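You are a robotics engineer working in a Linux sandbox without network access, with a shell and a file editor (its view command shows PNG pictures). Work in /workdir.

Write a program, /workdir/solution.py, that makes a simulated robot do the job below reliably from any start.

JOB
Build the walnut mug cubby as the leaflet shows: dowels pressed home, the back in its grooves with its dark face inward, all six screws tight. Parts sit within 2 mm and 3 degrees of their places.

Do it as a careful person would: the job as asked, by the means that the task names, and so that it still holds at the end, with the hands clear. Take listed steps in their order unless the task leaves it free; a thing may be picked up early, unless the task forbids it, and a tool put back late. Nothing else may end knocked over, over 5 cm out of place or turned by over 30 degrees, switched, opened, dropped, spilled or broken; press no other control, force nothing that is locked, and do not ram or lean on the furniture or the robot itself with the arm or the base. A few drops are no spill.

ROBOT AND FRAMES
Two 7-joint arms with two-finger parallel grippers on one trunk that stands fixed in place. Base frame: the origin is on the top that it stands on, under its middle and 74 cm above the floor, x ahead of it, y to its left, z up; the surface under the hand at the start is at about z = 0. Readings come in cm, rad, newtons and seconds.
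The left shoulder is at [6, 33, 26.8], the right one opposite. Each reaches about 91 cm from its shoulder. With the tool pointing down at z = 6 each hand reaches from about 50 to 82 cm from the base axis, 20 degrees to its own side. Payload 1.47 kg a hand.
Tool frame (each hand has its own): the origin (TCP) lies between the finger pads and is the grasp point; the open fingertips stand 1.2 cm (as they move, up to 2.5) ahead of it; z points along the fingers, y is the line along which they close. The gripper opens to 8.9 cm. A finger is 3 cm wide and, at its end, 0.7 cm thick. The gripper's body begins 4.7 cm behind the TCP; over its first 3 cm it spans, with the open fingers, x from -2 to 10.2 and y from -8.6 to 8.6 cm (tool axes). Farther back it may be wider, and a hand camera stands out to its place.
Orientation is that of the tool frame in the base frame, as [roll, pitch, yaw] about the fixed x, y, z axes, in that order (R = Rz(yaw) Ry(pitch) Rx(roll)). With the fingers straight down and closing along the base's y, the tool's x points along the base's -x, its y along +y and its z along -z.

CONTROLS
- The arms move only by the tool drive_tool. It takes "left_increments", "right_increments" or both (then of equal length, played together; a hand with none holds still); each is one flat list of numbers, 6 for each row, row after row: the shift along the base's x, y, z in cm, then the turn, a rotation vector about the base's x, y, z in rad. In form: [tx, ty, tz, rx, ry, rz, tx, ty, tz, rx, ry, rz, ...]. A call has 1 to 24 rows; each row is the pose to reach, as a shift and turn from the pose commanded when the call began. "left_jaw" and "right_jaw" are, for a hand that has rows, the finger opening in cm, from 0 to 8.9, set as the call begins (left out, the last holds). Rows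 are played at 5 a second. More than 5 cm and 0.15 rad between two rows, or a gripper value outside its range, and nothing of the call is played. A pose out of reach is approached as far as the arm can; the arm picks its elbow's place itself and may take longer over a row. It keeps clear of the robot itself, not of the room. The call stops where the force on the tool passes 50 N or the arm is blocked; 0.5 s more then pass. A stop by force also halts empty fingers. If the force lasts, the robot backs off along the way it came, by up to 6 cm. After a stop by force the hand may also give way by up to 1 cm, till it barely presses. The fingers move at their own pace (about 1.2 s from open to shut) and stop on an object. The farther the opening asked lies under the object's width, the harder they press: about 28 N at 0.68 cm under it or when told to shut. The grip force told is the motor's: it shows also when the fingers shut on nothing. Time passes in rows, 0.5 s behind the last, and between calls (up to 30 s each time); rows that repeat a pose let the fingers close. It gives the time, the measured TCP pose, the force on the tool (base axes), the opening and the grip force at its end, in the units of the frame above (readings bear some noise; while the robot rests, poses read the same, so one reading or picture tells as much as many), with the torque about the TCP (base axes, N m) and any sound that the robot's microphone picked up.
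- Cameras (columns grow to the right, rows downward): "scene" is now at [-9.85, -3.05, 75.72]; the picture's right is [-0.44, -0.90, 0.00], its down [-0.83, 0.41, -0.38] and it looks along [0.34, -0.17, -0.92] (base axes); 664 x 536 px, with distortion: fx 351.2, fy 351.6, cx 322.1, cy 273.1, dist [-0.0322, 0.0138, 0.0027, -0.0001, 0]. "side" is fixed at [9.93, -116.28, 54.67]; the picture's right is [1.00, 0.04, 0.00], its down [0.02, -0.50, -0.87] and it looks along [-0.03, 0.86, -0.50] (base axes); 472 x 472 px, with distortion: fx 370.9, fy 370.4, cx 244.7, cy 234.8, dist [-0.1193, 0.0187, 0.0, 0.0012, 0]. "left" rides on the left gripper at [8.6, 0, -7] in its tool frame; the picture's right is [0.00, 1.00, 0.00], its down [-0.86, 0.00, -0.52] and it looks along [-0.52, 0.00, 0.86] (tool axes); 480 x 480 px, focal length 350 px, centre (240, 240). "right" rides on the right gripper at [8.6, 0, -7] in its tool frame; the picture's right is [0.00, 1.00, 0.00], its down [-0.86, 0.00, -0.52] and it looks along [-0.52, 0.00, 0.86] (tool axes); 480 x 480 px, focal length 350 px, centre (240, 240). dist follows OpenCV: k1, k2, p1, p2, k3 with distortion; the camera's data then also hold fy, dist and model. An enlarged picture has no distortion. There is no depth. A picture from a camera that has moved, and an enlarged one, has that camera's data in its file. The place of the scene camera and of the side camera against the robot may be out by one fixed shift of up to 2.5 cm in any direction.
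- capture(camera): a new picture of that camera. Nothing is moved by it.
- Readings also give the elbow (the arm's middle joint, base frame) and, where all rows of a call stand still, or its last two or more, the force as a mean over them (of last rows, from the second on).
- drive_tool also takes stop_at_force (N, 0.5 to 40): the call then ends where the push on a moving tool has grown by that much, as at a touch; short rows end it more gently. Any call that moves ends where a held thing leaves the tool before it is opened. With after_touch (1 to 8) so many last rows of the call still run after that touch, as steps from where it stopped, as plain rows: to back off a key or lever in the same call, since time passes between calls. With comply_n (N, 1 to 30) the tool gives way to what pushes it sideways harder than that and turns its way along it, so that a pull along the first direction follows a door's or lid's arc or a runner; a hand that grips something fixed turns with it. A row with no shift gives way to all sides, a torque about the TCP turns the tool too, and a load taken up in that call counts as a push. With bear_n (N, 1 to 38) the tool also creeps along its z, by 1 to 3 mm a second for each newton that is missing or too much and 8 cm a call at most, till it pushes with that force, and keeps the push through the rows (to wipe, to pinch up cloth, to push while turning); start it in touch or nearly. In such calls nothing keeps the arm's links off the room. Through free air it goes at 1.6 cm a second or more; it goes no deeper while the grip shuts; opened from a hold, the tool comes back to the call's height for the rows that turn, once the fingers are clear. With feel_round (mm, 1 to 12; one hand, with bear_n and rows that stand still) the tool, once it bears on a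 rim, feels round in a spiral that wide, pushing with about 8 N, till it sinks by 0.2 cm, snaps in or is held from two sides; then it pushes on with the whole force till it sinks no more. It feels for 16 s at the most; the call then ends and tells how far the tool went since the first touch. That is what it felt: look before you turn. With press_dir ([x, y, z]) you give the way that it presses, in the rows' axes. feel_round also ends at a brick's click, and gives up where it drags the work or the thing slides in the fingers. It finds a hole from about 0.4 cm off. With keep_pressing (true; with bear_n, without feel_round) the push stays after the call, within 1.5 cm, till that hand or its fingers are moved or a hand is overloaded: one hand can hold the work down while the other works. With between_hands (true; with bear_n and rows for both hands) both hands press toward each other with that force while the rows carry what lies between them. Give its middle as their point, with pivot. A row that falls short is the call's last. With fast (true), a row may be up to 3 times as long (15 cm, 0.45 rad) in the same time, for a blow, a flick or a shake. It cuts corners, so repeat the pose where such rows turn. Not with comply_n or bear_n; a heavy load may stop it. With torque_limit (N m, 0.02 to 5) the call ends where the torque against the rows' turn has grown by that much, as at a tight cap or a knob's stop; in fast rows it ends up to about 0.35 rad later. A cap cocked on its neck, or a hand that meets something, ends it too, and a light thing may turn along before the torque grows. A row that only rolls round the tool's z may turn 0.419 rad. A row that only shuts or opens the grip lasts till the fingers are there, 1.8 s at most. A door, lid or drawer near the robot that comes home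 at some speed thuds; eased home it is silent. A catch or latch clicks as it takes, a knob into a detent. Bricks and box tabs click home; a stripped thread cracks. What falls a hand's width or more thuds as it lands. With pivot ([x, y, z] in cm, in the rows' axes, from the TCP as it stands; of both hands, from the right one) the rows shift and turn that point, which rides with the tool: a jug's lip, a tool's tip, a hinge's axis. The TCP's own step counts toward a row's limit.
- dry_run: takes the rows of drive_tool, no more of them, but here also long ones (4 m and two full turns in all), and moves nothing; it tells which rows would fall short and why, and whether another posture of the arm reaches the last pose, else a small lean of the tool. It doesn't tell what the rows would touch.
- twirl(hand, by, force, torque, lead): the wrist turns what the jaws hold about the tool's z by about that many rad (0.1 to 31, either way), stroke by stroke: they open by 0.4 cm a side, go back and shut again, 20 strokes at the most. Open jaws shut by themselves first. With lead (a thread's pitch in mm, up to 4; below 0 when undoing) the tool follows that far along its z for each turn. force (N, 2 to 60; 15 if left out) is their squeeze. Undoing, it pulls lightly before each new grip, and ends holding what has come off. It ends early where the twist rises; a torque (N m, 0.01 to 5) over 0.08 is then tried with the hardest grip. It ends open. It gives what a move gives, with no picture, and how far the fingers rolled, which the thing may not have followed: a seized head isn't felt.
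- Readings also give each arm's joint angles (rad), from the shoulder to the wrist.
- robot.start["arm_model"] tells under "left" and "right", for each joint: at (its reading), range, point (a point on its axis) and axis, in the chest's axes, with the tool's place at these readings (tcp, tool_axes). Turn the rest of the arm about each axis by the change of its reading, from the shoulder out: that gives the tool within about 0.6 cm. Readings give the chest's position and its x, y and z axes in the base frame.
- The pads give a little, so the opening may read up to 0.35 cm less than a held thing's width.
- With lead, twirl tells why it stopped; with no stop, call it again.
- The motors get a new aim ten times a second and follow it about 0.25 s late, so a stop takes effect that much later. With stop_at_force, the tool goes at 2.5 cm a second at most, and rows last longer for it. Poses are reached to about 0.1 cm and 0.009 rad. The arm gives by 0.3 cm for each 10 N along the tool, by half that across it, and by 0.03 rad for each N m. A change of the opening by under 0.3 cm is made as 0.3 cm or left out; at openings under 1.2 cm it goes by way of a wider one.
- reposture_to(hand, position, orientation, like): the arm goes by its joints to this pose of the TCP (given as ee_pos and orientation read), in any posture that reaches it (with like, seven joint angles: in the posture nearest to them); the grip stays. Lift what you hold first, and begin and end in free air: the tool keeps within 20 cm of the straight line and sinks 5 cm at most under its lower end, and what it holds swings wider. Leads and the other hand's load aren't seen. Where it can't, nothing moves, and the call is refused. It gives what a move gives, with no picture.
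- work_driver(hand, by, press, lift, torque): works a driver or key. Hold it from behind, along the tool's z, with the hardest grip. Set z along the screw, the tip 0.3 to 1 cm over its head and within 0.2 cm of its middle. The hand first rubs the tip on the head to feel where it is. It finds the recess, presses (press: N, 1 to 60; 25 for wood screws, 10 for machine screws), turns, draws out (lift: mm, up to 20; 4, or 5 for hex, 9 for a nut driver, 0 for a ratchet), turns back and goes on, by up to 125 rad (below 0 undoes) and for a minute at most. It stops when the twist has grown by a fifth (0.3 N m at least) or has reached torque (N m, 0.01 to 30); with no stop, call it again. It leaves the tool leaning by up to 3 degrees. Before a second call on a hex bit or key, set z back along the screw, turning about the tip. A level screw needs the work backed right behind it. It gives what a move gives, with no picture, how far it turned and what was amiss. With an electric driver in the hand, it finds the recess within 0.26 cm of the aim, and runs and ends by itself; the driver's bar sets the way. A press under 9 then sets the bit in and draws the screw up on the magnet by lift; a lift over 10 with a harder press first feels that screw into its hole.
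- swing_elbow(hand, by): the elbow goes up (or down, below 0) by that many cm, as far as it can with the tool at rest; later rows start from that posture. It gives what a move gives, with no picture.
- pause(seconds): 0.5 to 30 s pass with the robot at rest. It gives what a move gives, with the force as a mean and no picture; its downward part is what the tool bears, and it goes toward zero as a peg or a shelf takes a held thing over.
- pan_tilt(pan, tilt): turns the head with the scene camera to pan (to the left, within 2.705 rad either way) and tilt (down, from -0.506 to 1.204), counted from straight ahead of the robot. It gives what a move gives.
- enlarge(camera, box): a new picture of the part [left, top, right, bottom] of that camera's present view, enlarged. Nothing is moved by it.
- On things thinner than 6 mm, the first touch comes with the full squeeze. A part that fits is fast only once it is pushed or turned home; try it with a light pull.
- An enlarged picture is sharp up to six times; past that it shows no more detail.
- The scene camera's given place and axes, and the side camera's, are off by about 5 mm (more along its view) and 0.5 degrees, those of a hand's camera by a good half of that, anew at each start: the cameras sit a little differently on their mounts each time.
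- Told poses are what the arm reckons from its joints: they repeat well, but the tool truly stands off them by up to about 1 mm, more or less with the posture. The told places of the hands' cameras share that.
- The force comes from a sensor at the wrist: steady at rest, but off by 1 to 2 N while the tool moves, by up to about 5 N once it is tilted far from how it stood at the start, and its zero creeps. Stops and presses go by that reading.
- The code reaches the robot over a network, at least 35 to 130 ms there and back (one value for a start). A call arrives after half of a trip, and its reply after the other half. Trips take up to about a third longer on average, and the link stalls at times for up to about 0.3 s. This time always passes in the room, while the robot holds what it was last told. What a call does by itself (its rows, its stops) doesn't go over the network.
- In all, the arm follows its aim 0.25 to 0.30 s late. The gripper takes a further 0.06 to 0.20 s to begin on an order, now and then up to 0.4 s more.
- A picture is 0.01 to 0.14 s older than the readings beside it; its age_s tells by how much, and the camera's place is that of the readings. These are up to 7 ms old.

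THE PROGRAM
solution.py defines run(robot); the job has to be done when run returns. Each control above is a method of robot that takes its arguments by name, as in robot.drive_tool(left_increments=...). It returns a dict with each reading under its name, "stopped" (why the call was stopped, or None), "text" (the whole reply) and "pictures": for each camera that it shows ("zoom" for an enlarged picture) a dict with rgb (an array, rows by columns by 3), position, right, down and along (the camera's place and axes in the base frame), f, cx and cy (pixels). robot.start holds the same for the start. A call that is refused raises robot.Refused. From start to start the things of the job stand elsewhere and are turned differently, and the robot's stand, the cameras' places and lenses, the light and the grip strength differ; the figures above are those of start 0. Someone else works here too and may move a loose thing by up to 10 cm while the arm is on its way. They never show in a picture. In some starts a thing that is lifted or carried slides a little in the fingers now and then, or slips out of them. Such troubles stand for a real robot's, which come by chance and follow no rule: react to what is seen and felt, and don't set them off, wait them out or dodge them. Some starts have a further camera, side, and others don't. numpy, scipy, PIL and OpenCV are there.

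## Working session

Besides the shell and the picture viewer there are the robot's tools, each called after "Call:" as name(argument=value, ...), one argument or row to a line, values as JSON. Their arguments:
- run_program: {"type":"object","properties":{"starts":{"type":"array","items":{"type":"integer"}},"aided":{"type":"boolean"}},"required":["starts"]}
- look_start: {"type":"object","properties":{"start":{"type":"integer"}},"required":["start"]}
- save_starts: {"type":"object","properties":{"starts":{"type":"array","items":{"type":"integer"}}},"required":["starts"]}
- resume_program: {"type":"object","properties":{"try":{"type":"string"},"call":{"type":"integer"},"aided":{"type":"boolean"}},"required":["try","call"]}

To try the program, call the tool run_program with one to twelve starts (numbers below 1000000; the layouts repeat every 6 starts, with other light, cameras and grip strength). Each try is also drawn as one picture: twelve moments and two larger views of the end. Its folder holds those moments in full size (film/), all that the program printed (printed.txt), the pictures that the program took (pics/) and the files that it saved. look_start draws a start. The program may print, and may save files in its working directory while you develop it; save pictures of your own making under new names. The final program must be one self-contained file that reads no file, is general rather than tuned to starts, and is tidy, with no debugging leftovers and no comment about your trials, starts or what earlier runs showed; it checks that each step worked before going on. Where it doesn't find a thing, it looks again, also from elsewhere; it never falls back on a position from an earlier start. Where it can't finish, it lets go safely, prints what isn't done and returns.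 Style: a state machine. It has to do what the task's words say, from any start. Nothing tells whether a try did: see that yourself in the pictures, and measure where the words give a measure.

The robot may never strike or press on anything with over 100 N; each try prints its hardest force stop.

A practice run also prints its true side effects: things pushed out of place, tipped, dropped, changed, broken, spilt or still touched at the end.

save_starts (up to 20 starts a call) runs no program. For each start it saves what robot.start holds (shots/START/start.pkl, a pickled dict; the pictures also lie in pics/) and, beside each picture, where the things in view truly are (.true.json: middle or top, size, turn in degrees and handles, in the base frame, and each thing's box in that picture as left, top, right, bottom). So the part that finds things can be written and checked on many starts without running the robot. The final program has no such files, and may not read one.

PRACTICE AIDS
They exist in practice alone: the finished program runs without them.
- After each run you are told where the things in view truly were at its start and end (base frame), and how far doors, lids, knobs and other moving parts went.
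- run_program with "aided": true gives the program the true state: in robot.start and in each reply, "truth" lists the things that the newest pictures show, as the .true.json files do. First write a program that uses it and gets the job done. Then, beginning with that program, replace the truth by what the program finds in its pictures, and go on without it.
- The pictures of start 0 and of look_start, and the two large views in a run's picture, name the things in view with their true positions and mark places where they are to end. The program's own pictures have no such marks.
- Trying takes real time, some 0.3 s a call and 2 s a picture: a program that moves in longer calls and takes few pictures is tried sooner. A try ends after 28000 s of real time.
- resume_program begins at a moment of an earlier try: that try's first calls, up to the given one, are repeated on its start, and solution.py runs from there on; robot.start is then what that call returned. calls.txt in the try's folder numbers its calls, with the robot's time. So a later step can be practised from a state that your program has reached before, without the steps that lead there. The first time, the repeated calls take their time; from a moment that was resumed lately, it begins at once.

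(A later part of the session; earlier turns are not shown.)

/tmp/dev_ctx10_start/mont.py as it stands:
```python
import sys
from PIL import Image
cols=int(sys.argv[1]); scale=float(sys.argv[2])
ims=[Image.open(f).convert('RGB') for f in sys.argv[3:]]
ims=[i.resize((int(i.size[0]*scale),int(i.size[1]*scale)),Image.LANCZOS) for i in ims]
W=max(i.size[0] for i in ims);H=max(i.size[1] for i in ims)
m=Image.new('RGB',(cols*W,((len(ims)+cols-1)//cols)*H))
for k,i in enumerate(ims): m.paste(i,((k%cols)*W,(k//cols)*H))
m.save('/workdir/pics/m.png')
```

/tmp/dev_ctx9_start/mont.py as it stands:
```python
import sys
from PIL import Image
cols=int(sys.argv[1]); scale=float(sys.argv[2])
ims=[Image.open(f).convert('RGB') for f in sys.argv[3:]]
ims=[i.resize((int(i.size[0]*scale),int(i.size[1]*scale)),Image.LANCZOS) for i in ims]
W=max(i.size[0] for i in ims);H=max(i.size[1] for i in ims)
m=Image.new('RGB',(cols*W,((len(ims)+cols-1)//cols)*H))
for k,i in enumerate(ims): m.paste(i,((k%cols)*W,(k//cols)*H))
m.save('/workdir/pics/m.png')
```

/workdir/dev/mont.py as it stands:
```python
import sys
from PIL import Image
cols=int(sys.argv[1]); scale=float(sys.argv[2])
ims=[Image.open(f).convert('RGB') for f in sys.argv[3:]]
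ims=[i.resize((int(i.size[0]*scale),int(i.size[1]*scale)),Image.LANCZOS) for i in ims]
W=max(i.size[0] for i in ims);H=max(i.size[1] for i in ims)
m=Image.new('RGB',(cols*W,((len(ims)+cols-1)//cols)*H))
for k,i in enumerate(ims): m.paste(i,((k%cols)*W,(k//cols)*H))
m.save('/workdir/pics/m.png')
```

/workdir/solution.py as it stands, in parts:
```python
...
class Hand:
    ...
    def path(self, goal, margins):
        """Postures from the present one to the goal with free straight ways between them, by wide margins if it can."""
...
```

View /workdir/pics/m154.png

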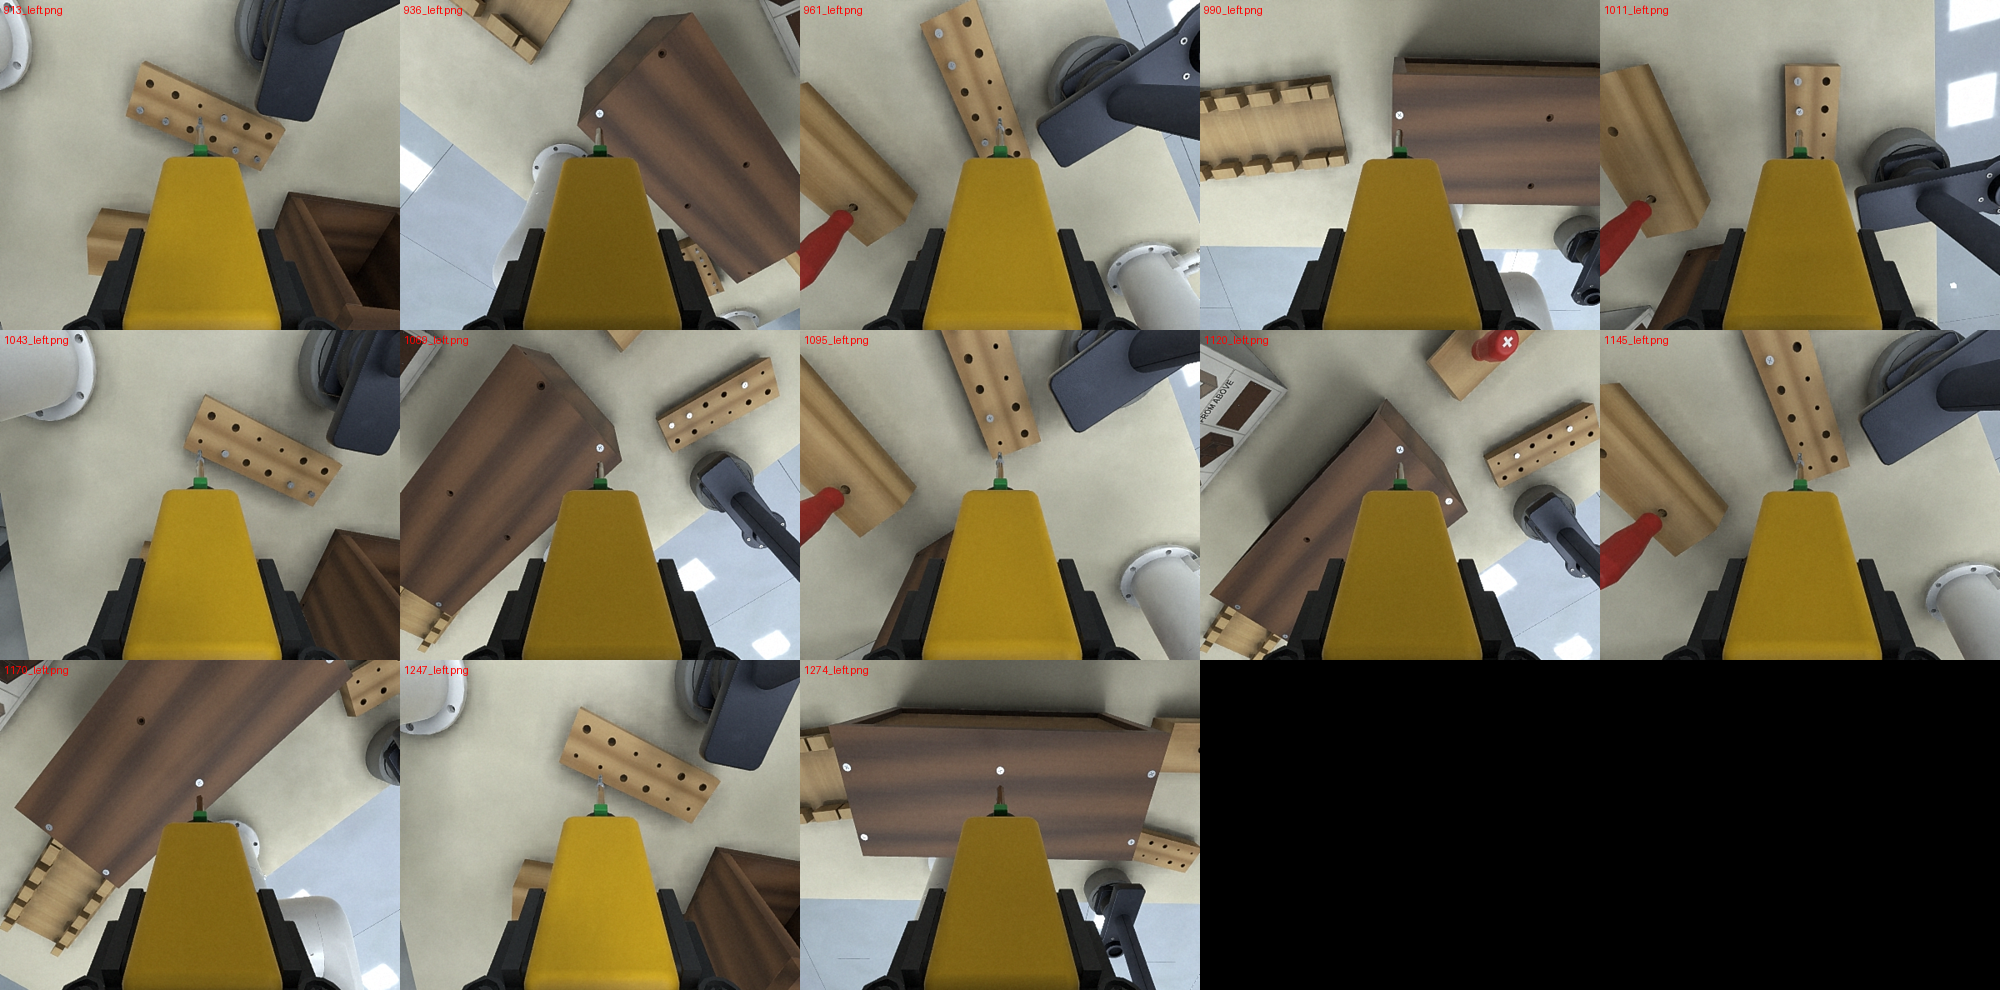

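View /workdir/pics/m158.png

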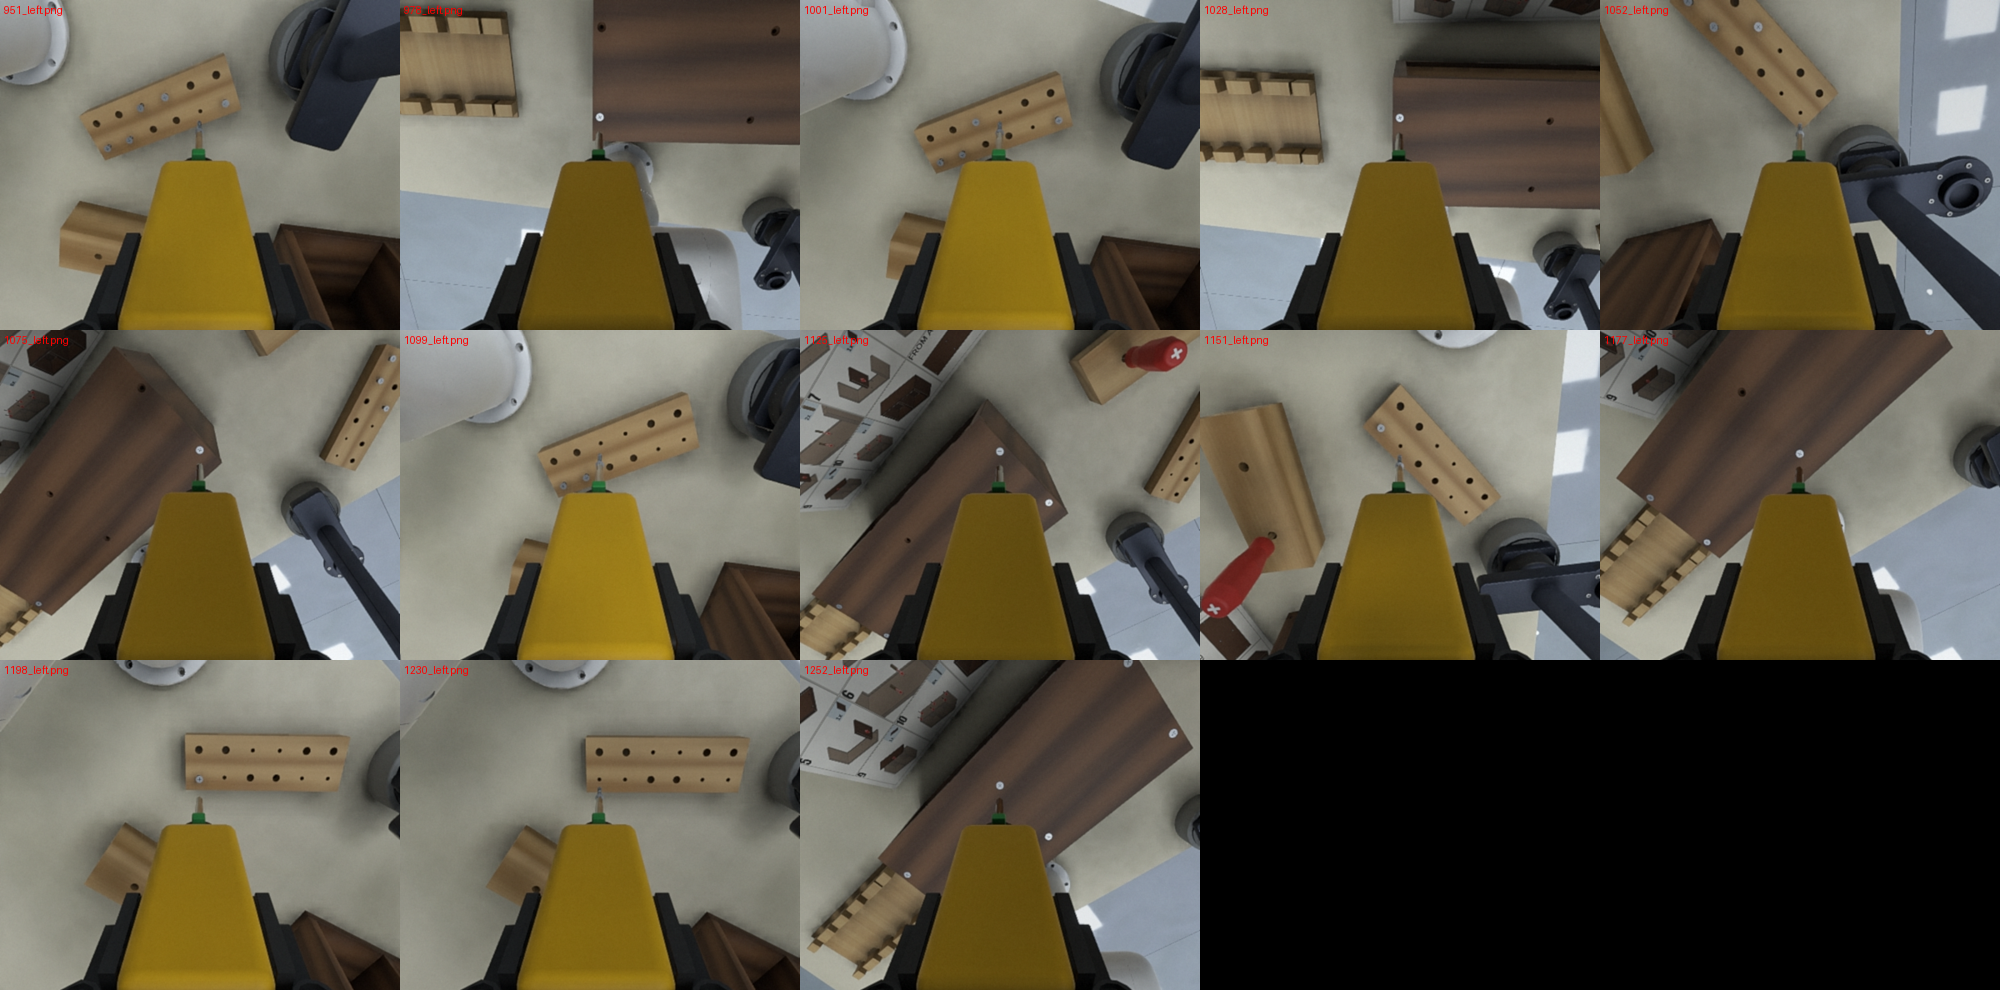

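```bash
cd /workdir; python3 dev/mont.py 4 1.0 runs/087_start162/pics/{445_left,448_left,463_right,466_right}.png 2>&1 | tail -2; ls runs/087_start162 runs/087_start162/film; head -5 runs/087_start162/calls.txt; grep -n "def set_upright" -A62 dev/d_job.py
```

```text
runs/087_start162:
calls.txt
film
film.png
pics
printed.txt
solution.py

runs/087_start162/film:
00_0s.png
01_28s.png
02_82s.png
03_105s.png
04_131s.png
05_189s.png
06_238s.png
07_331s.png
08_412s.png
09_515s.png
10_710s.png
11_760s.png
1 0.9 s drive_tool
2 1.9 s drive_tool
3 2.8 s drive_tool
4 3.8 s drive_tool
5 8.9 s drive_tool
314:    def set_upright(self):
315-        """Sets a side or the divider on its dowels, and lets go only once it is stuck on them."""
316-        hand, part, seat = self.main, self.part, pose(PLACE[self.part])
317-        self.park(self.far)
318-        aside = np.array((2.2, 4 * hand.side, 0) if part == "divider" else (0, 5 * np.sign(seat[1, 3]), 0))
319-        hovers = [shifted(seat, share * aside) @ inverse(hand.held[0]) for share in (1, 0.8, 0.6, 0.4)]
320-        _, view = self.approach("cubby", hovers, 4.0)
321-        self.measure_held(hand, [view, hand.look(apply(hand.T @ hand.held[0], np.array(HALF[part]) * (1, 0, -1)), 4)])
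322-        on_dowels = self.place["cubby"] @ shifted(seat, (DOWEL_HOME - THICK) * Z) @ inverse(hand.held[0])
323-
324-        def sink(x, y):
325-            T = shifted(on_dowels, self.place["cubby"][:3, :2] @ (x, y))
326-            hand.line(shifted(T, 1.2 * Z))
327-            hand.line(shifted(T, 0.5 * Z))
328-            hand.touch(shifted(T, -1.9 * Z), 9, 0.12)
329-            depth = T[2, 3] - hand.T[2, 3]
330-            log("sink", x, y, depth)
331-            return depth
332-
333-        hanging = hand.weigh()
334-        beside_holes = sink(1.0, 0)
335-        for offset in ((0, 0), (0.13, 0), (-0.13, 0), (0, 0.12), (0, -0.12), (0.26, 0), (-0.26, 0)):
336-            if abs(beside_holes) > 0.6:
337-                break
338-            hand.rise(0.8)
339-            deep = sink(*offset) > beside_holes + 0.11
340-            hand.touch(shifted(hand.aim, -1.6 * Z), 16, 0.12)
341-            log("second touch", on_dowels[:3, 3] - hand.T[:3, 3])
342-            deep = deep and on_dowels[2, 3] - hand.T[2, 3] > beside_holes + 0.36
343-            if deep or self.sticks(hanging):
344-                hand.release(4)
345-                self.add_part(part)
346-                return self.press_upright
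347-        hand.rise(4, 0.5)
348-        raise Trouble(f"the {part} doesn't go onto its dowels")
349-
350-    def sticks(self, hanging):
351-        """Whether a light pull finds more than the force with which the part hung free; if so, it is pushed back."""
352-        hand = self.main
353-        hand.drive([shifted(hand.aim, 0.3 * Z)])
354-        pull = hanging - hand.weigh()
355-        log("pull", pull, hand.T[2, 3] - hand.aim[2, 3])
356-        return pull > 1.3 and hand.touch(shifted(hand.aim, -1.6 * Z), 16, 0.12)
357-
358-    def press_upright(self):
359-        hand, middle = self.main, (0, PLACE[self.part][1], UPPER)
360-        hand.rise(max(UPPER + TIP + 3 - hand.T[2, 3], 0))
361-        if self.again:
362-            self.approach("cubby", [inverse(self.place["cubby"]) @ self.upright_at(middle)], 8)
363-        T = self.place["cubby"]
364-        if not self.press_home(apply(T, middle), self.upright_at(middle)[:3, :3], 36, 0.6 * T[:3, 0]):
365-            raise Trouble(f"the {self.part} isn't home")
366-        self.find("cubby")
367-        return self.next_step()
368-
369-    # the back
370-
371-    def measure_back(self, reach=0.8):
372-        """How deep the back's left and right corner lie in their grooves."""
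373-        _, y, z = HALF["back"]
374-        back = self.measure_over(self.main, (0.5, 0.03, 1, 0.003, 0.08, 0.003), reach)
375-        return UPPER - apply(back, [(0, y, -z), (0, -y, -z)])[:, 2]
376-
```

View /workdir/pics/m.png

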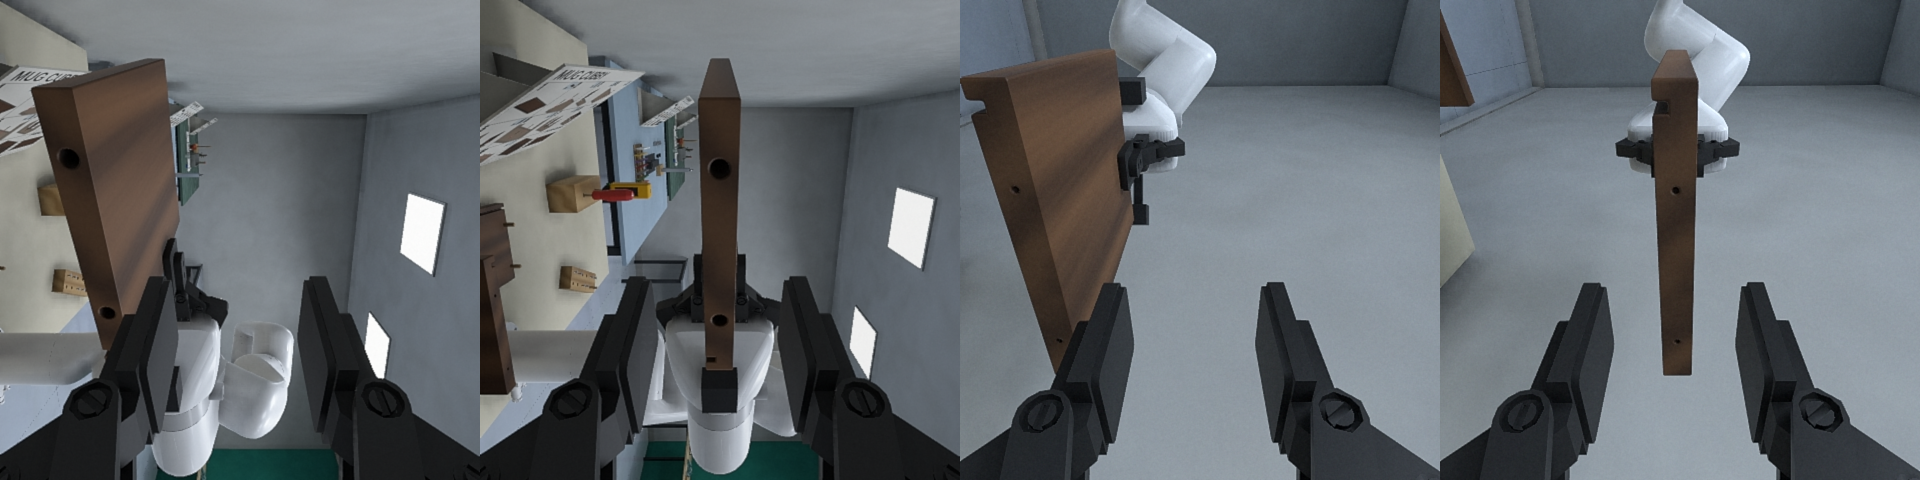

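```bash
cd /workdir; python3 - <<'E'
from PIL import Image, ImageDraw
import glob,os
S=(151,152,153,155,156,157,159,160,161)
rows=[]
for s in S:
    calls=[l.split() for l in open(f'runs/087_start{s}/calls.txt')]
    calls=[c for c in calls if c and c[0].isdigit()]
    pics=sorted([f for f in glob.glob(f'runs/087_start{s}/pics/*.png') if not os.path.basename(f).startswith('000')],key=lambda f:int(os.path.basename(f).split('_')[0]))
    takes=[i for i,c in enumerate(calls) if c[3] in('capture','enlarge')]
    wd=[i for i,c in enumerate(calls) if c[3]=='work_driver']
    out=[pics[next(j for j,i in enumerate(takes) if i>w)] for w in wd]
    print(s,len(wd)); rows.append(out)
n=max(map(len,rows)); w=130
m=Image.new('RGB',(n*w,len(S)*w))
for r,(s,out) in enumerate(zip(S,rows)):
    for i,f in enumerate(out):
        im=Image.open(f).convert('RGB').crop((175,70,305,200)); ImageDraw.Draw(im).text((2,2),f'{s}.{i}',fill=(255,0,0)); m.paste(im,(i*w,r*w))
m.save('pics/m.png')
E
python3 -m py_compile solution.py && echo compiles; wc -l solution.py; grep -n -E "open\(|pickle|np\.load|imread|imwrite|\blog\(|truth|TODO|debug" solution.py | head; grep -n "^import\|^from" solution.py; grep -n -i -E "#.*(trial|earlier run|start [0-9])" solution.py; cmp solution.py runs/087_start161/solution.py && echo "same as last run"; sed -n 1,22p solution.py
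```

```text
151 12
152 12
153 12
155 12
156 12
157 12
159 12
160 12
161 12
compiles
2077 solution.py
694:        self.red, self.yellow = np.moveaxis(np.log(colour[..., :2] / colour[..., 1:]), 2, 0)
735:    colours = np.log(colours + 1)
943:        for reach in [*np.geomspace(reach, 0.15, int(np.log(reach / 0.15) / 0.5) + 2), 0.15]:
1013:    colours, edges = np.log(view.rgb + 12).transpose(2, 0, 1), []
5:from collections import Counter
7:import cv2
8:import numpy as np
9:from scipy import ndimage
same as last run
"""Builds the walnut mug cubby: dowels, sides, divider, back, top and six screws, in the leaflet's order.

Lengths are in cm, angles in rad, forces in N. A pose is a 4 x 4 matrix in the base frame.
"""
from collections import Counter

import cv2
import numpy as np
from scipy import ndimage

X, Y, Z = np.eye(3)
rad = np.radians


class Trouble(Exception):
    """A step did not work out."""


class Lost(Trouble):
    """A thing has left the fingers."""

    def __init__(self, hand):
```

View /workdir/pics/m.png

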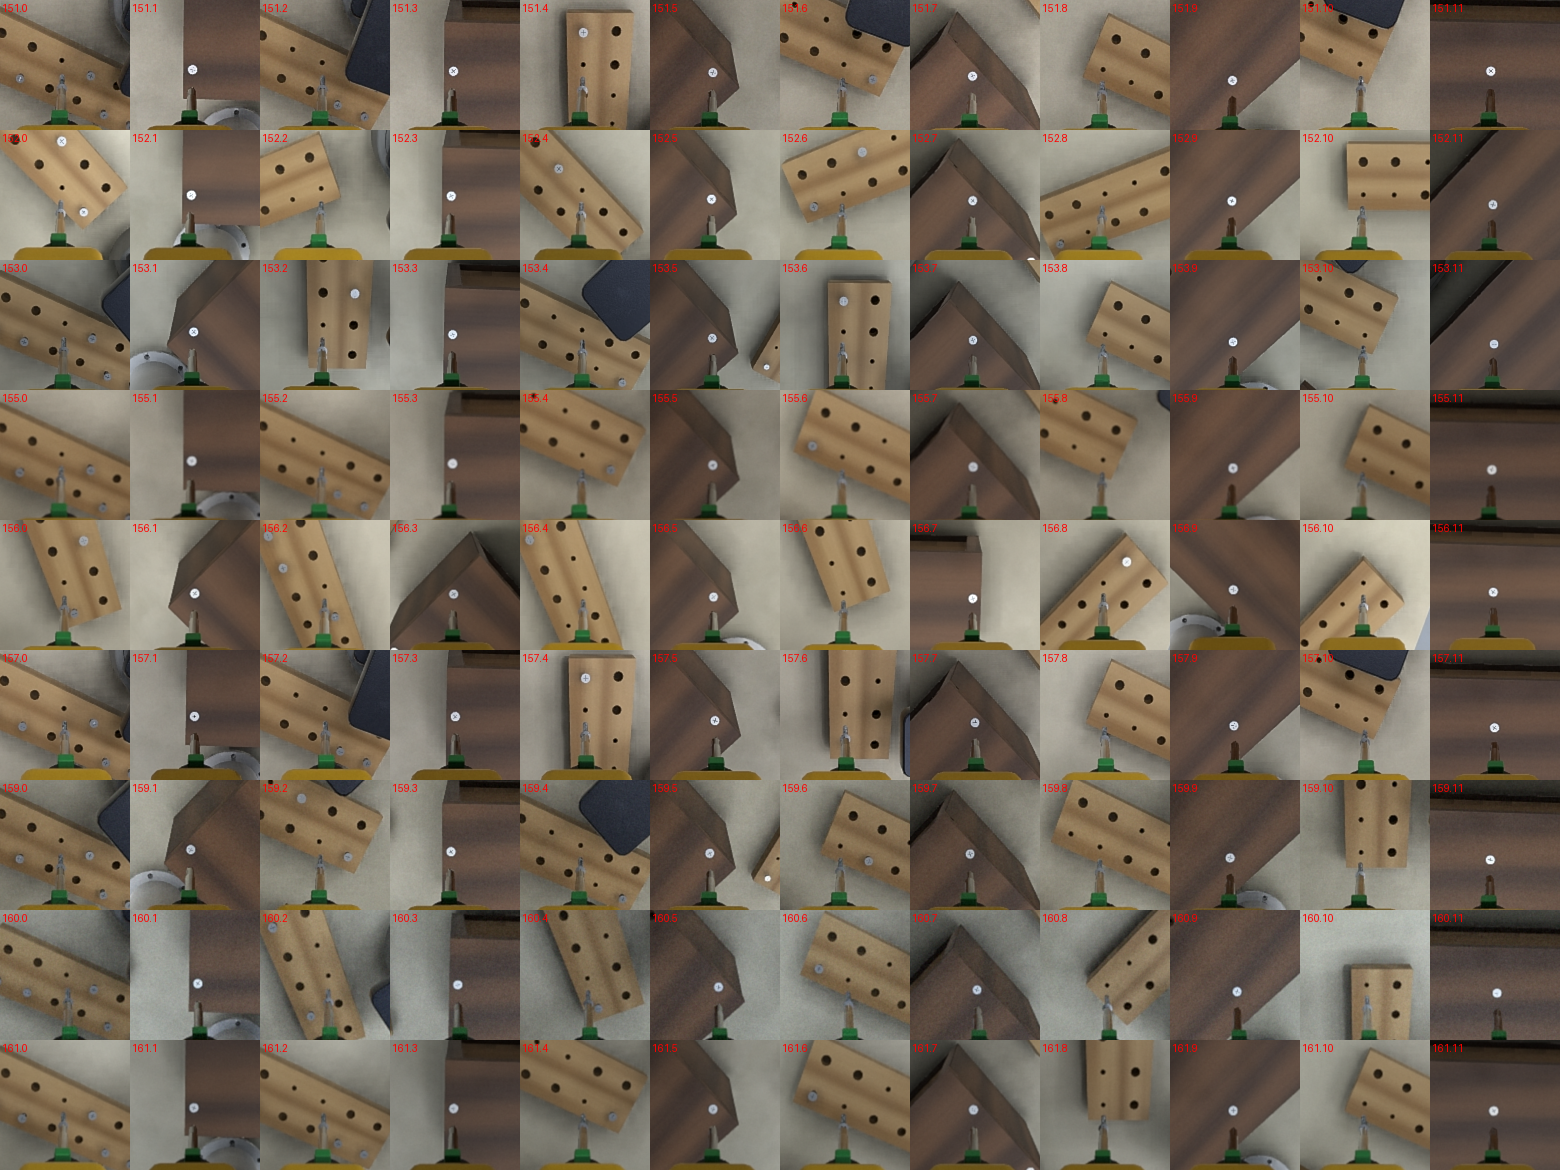

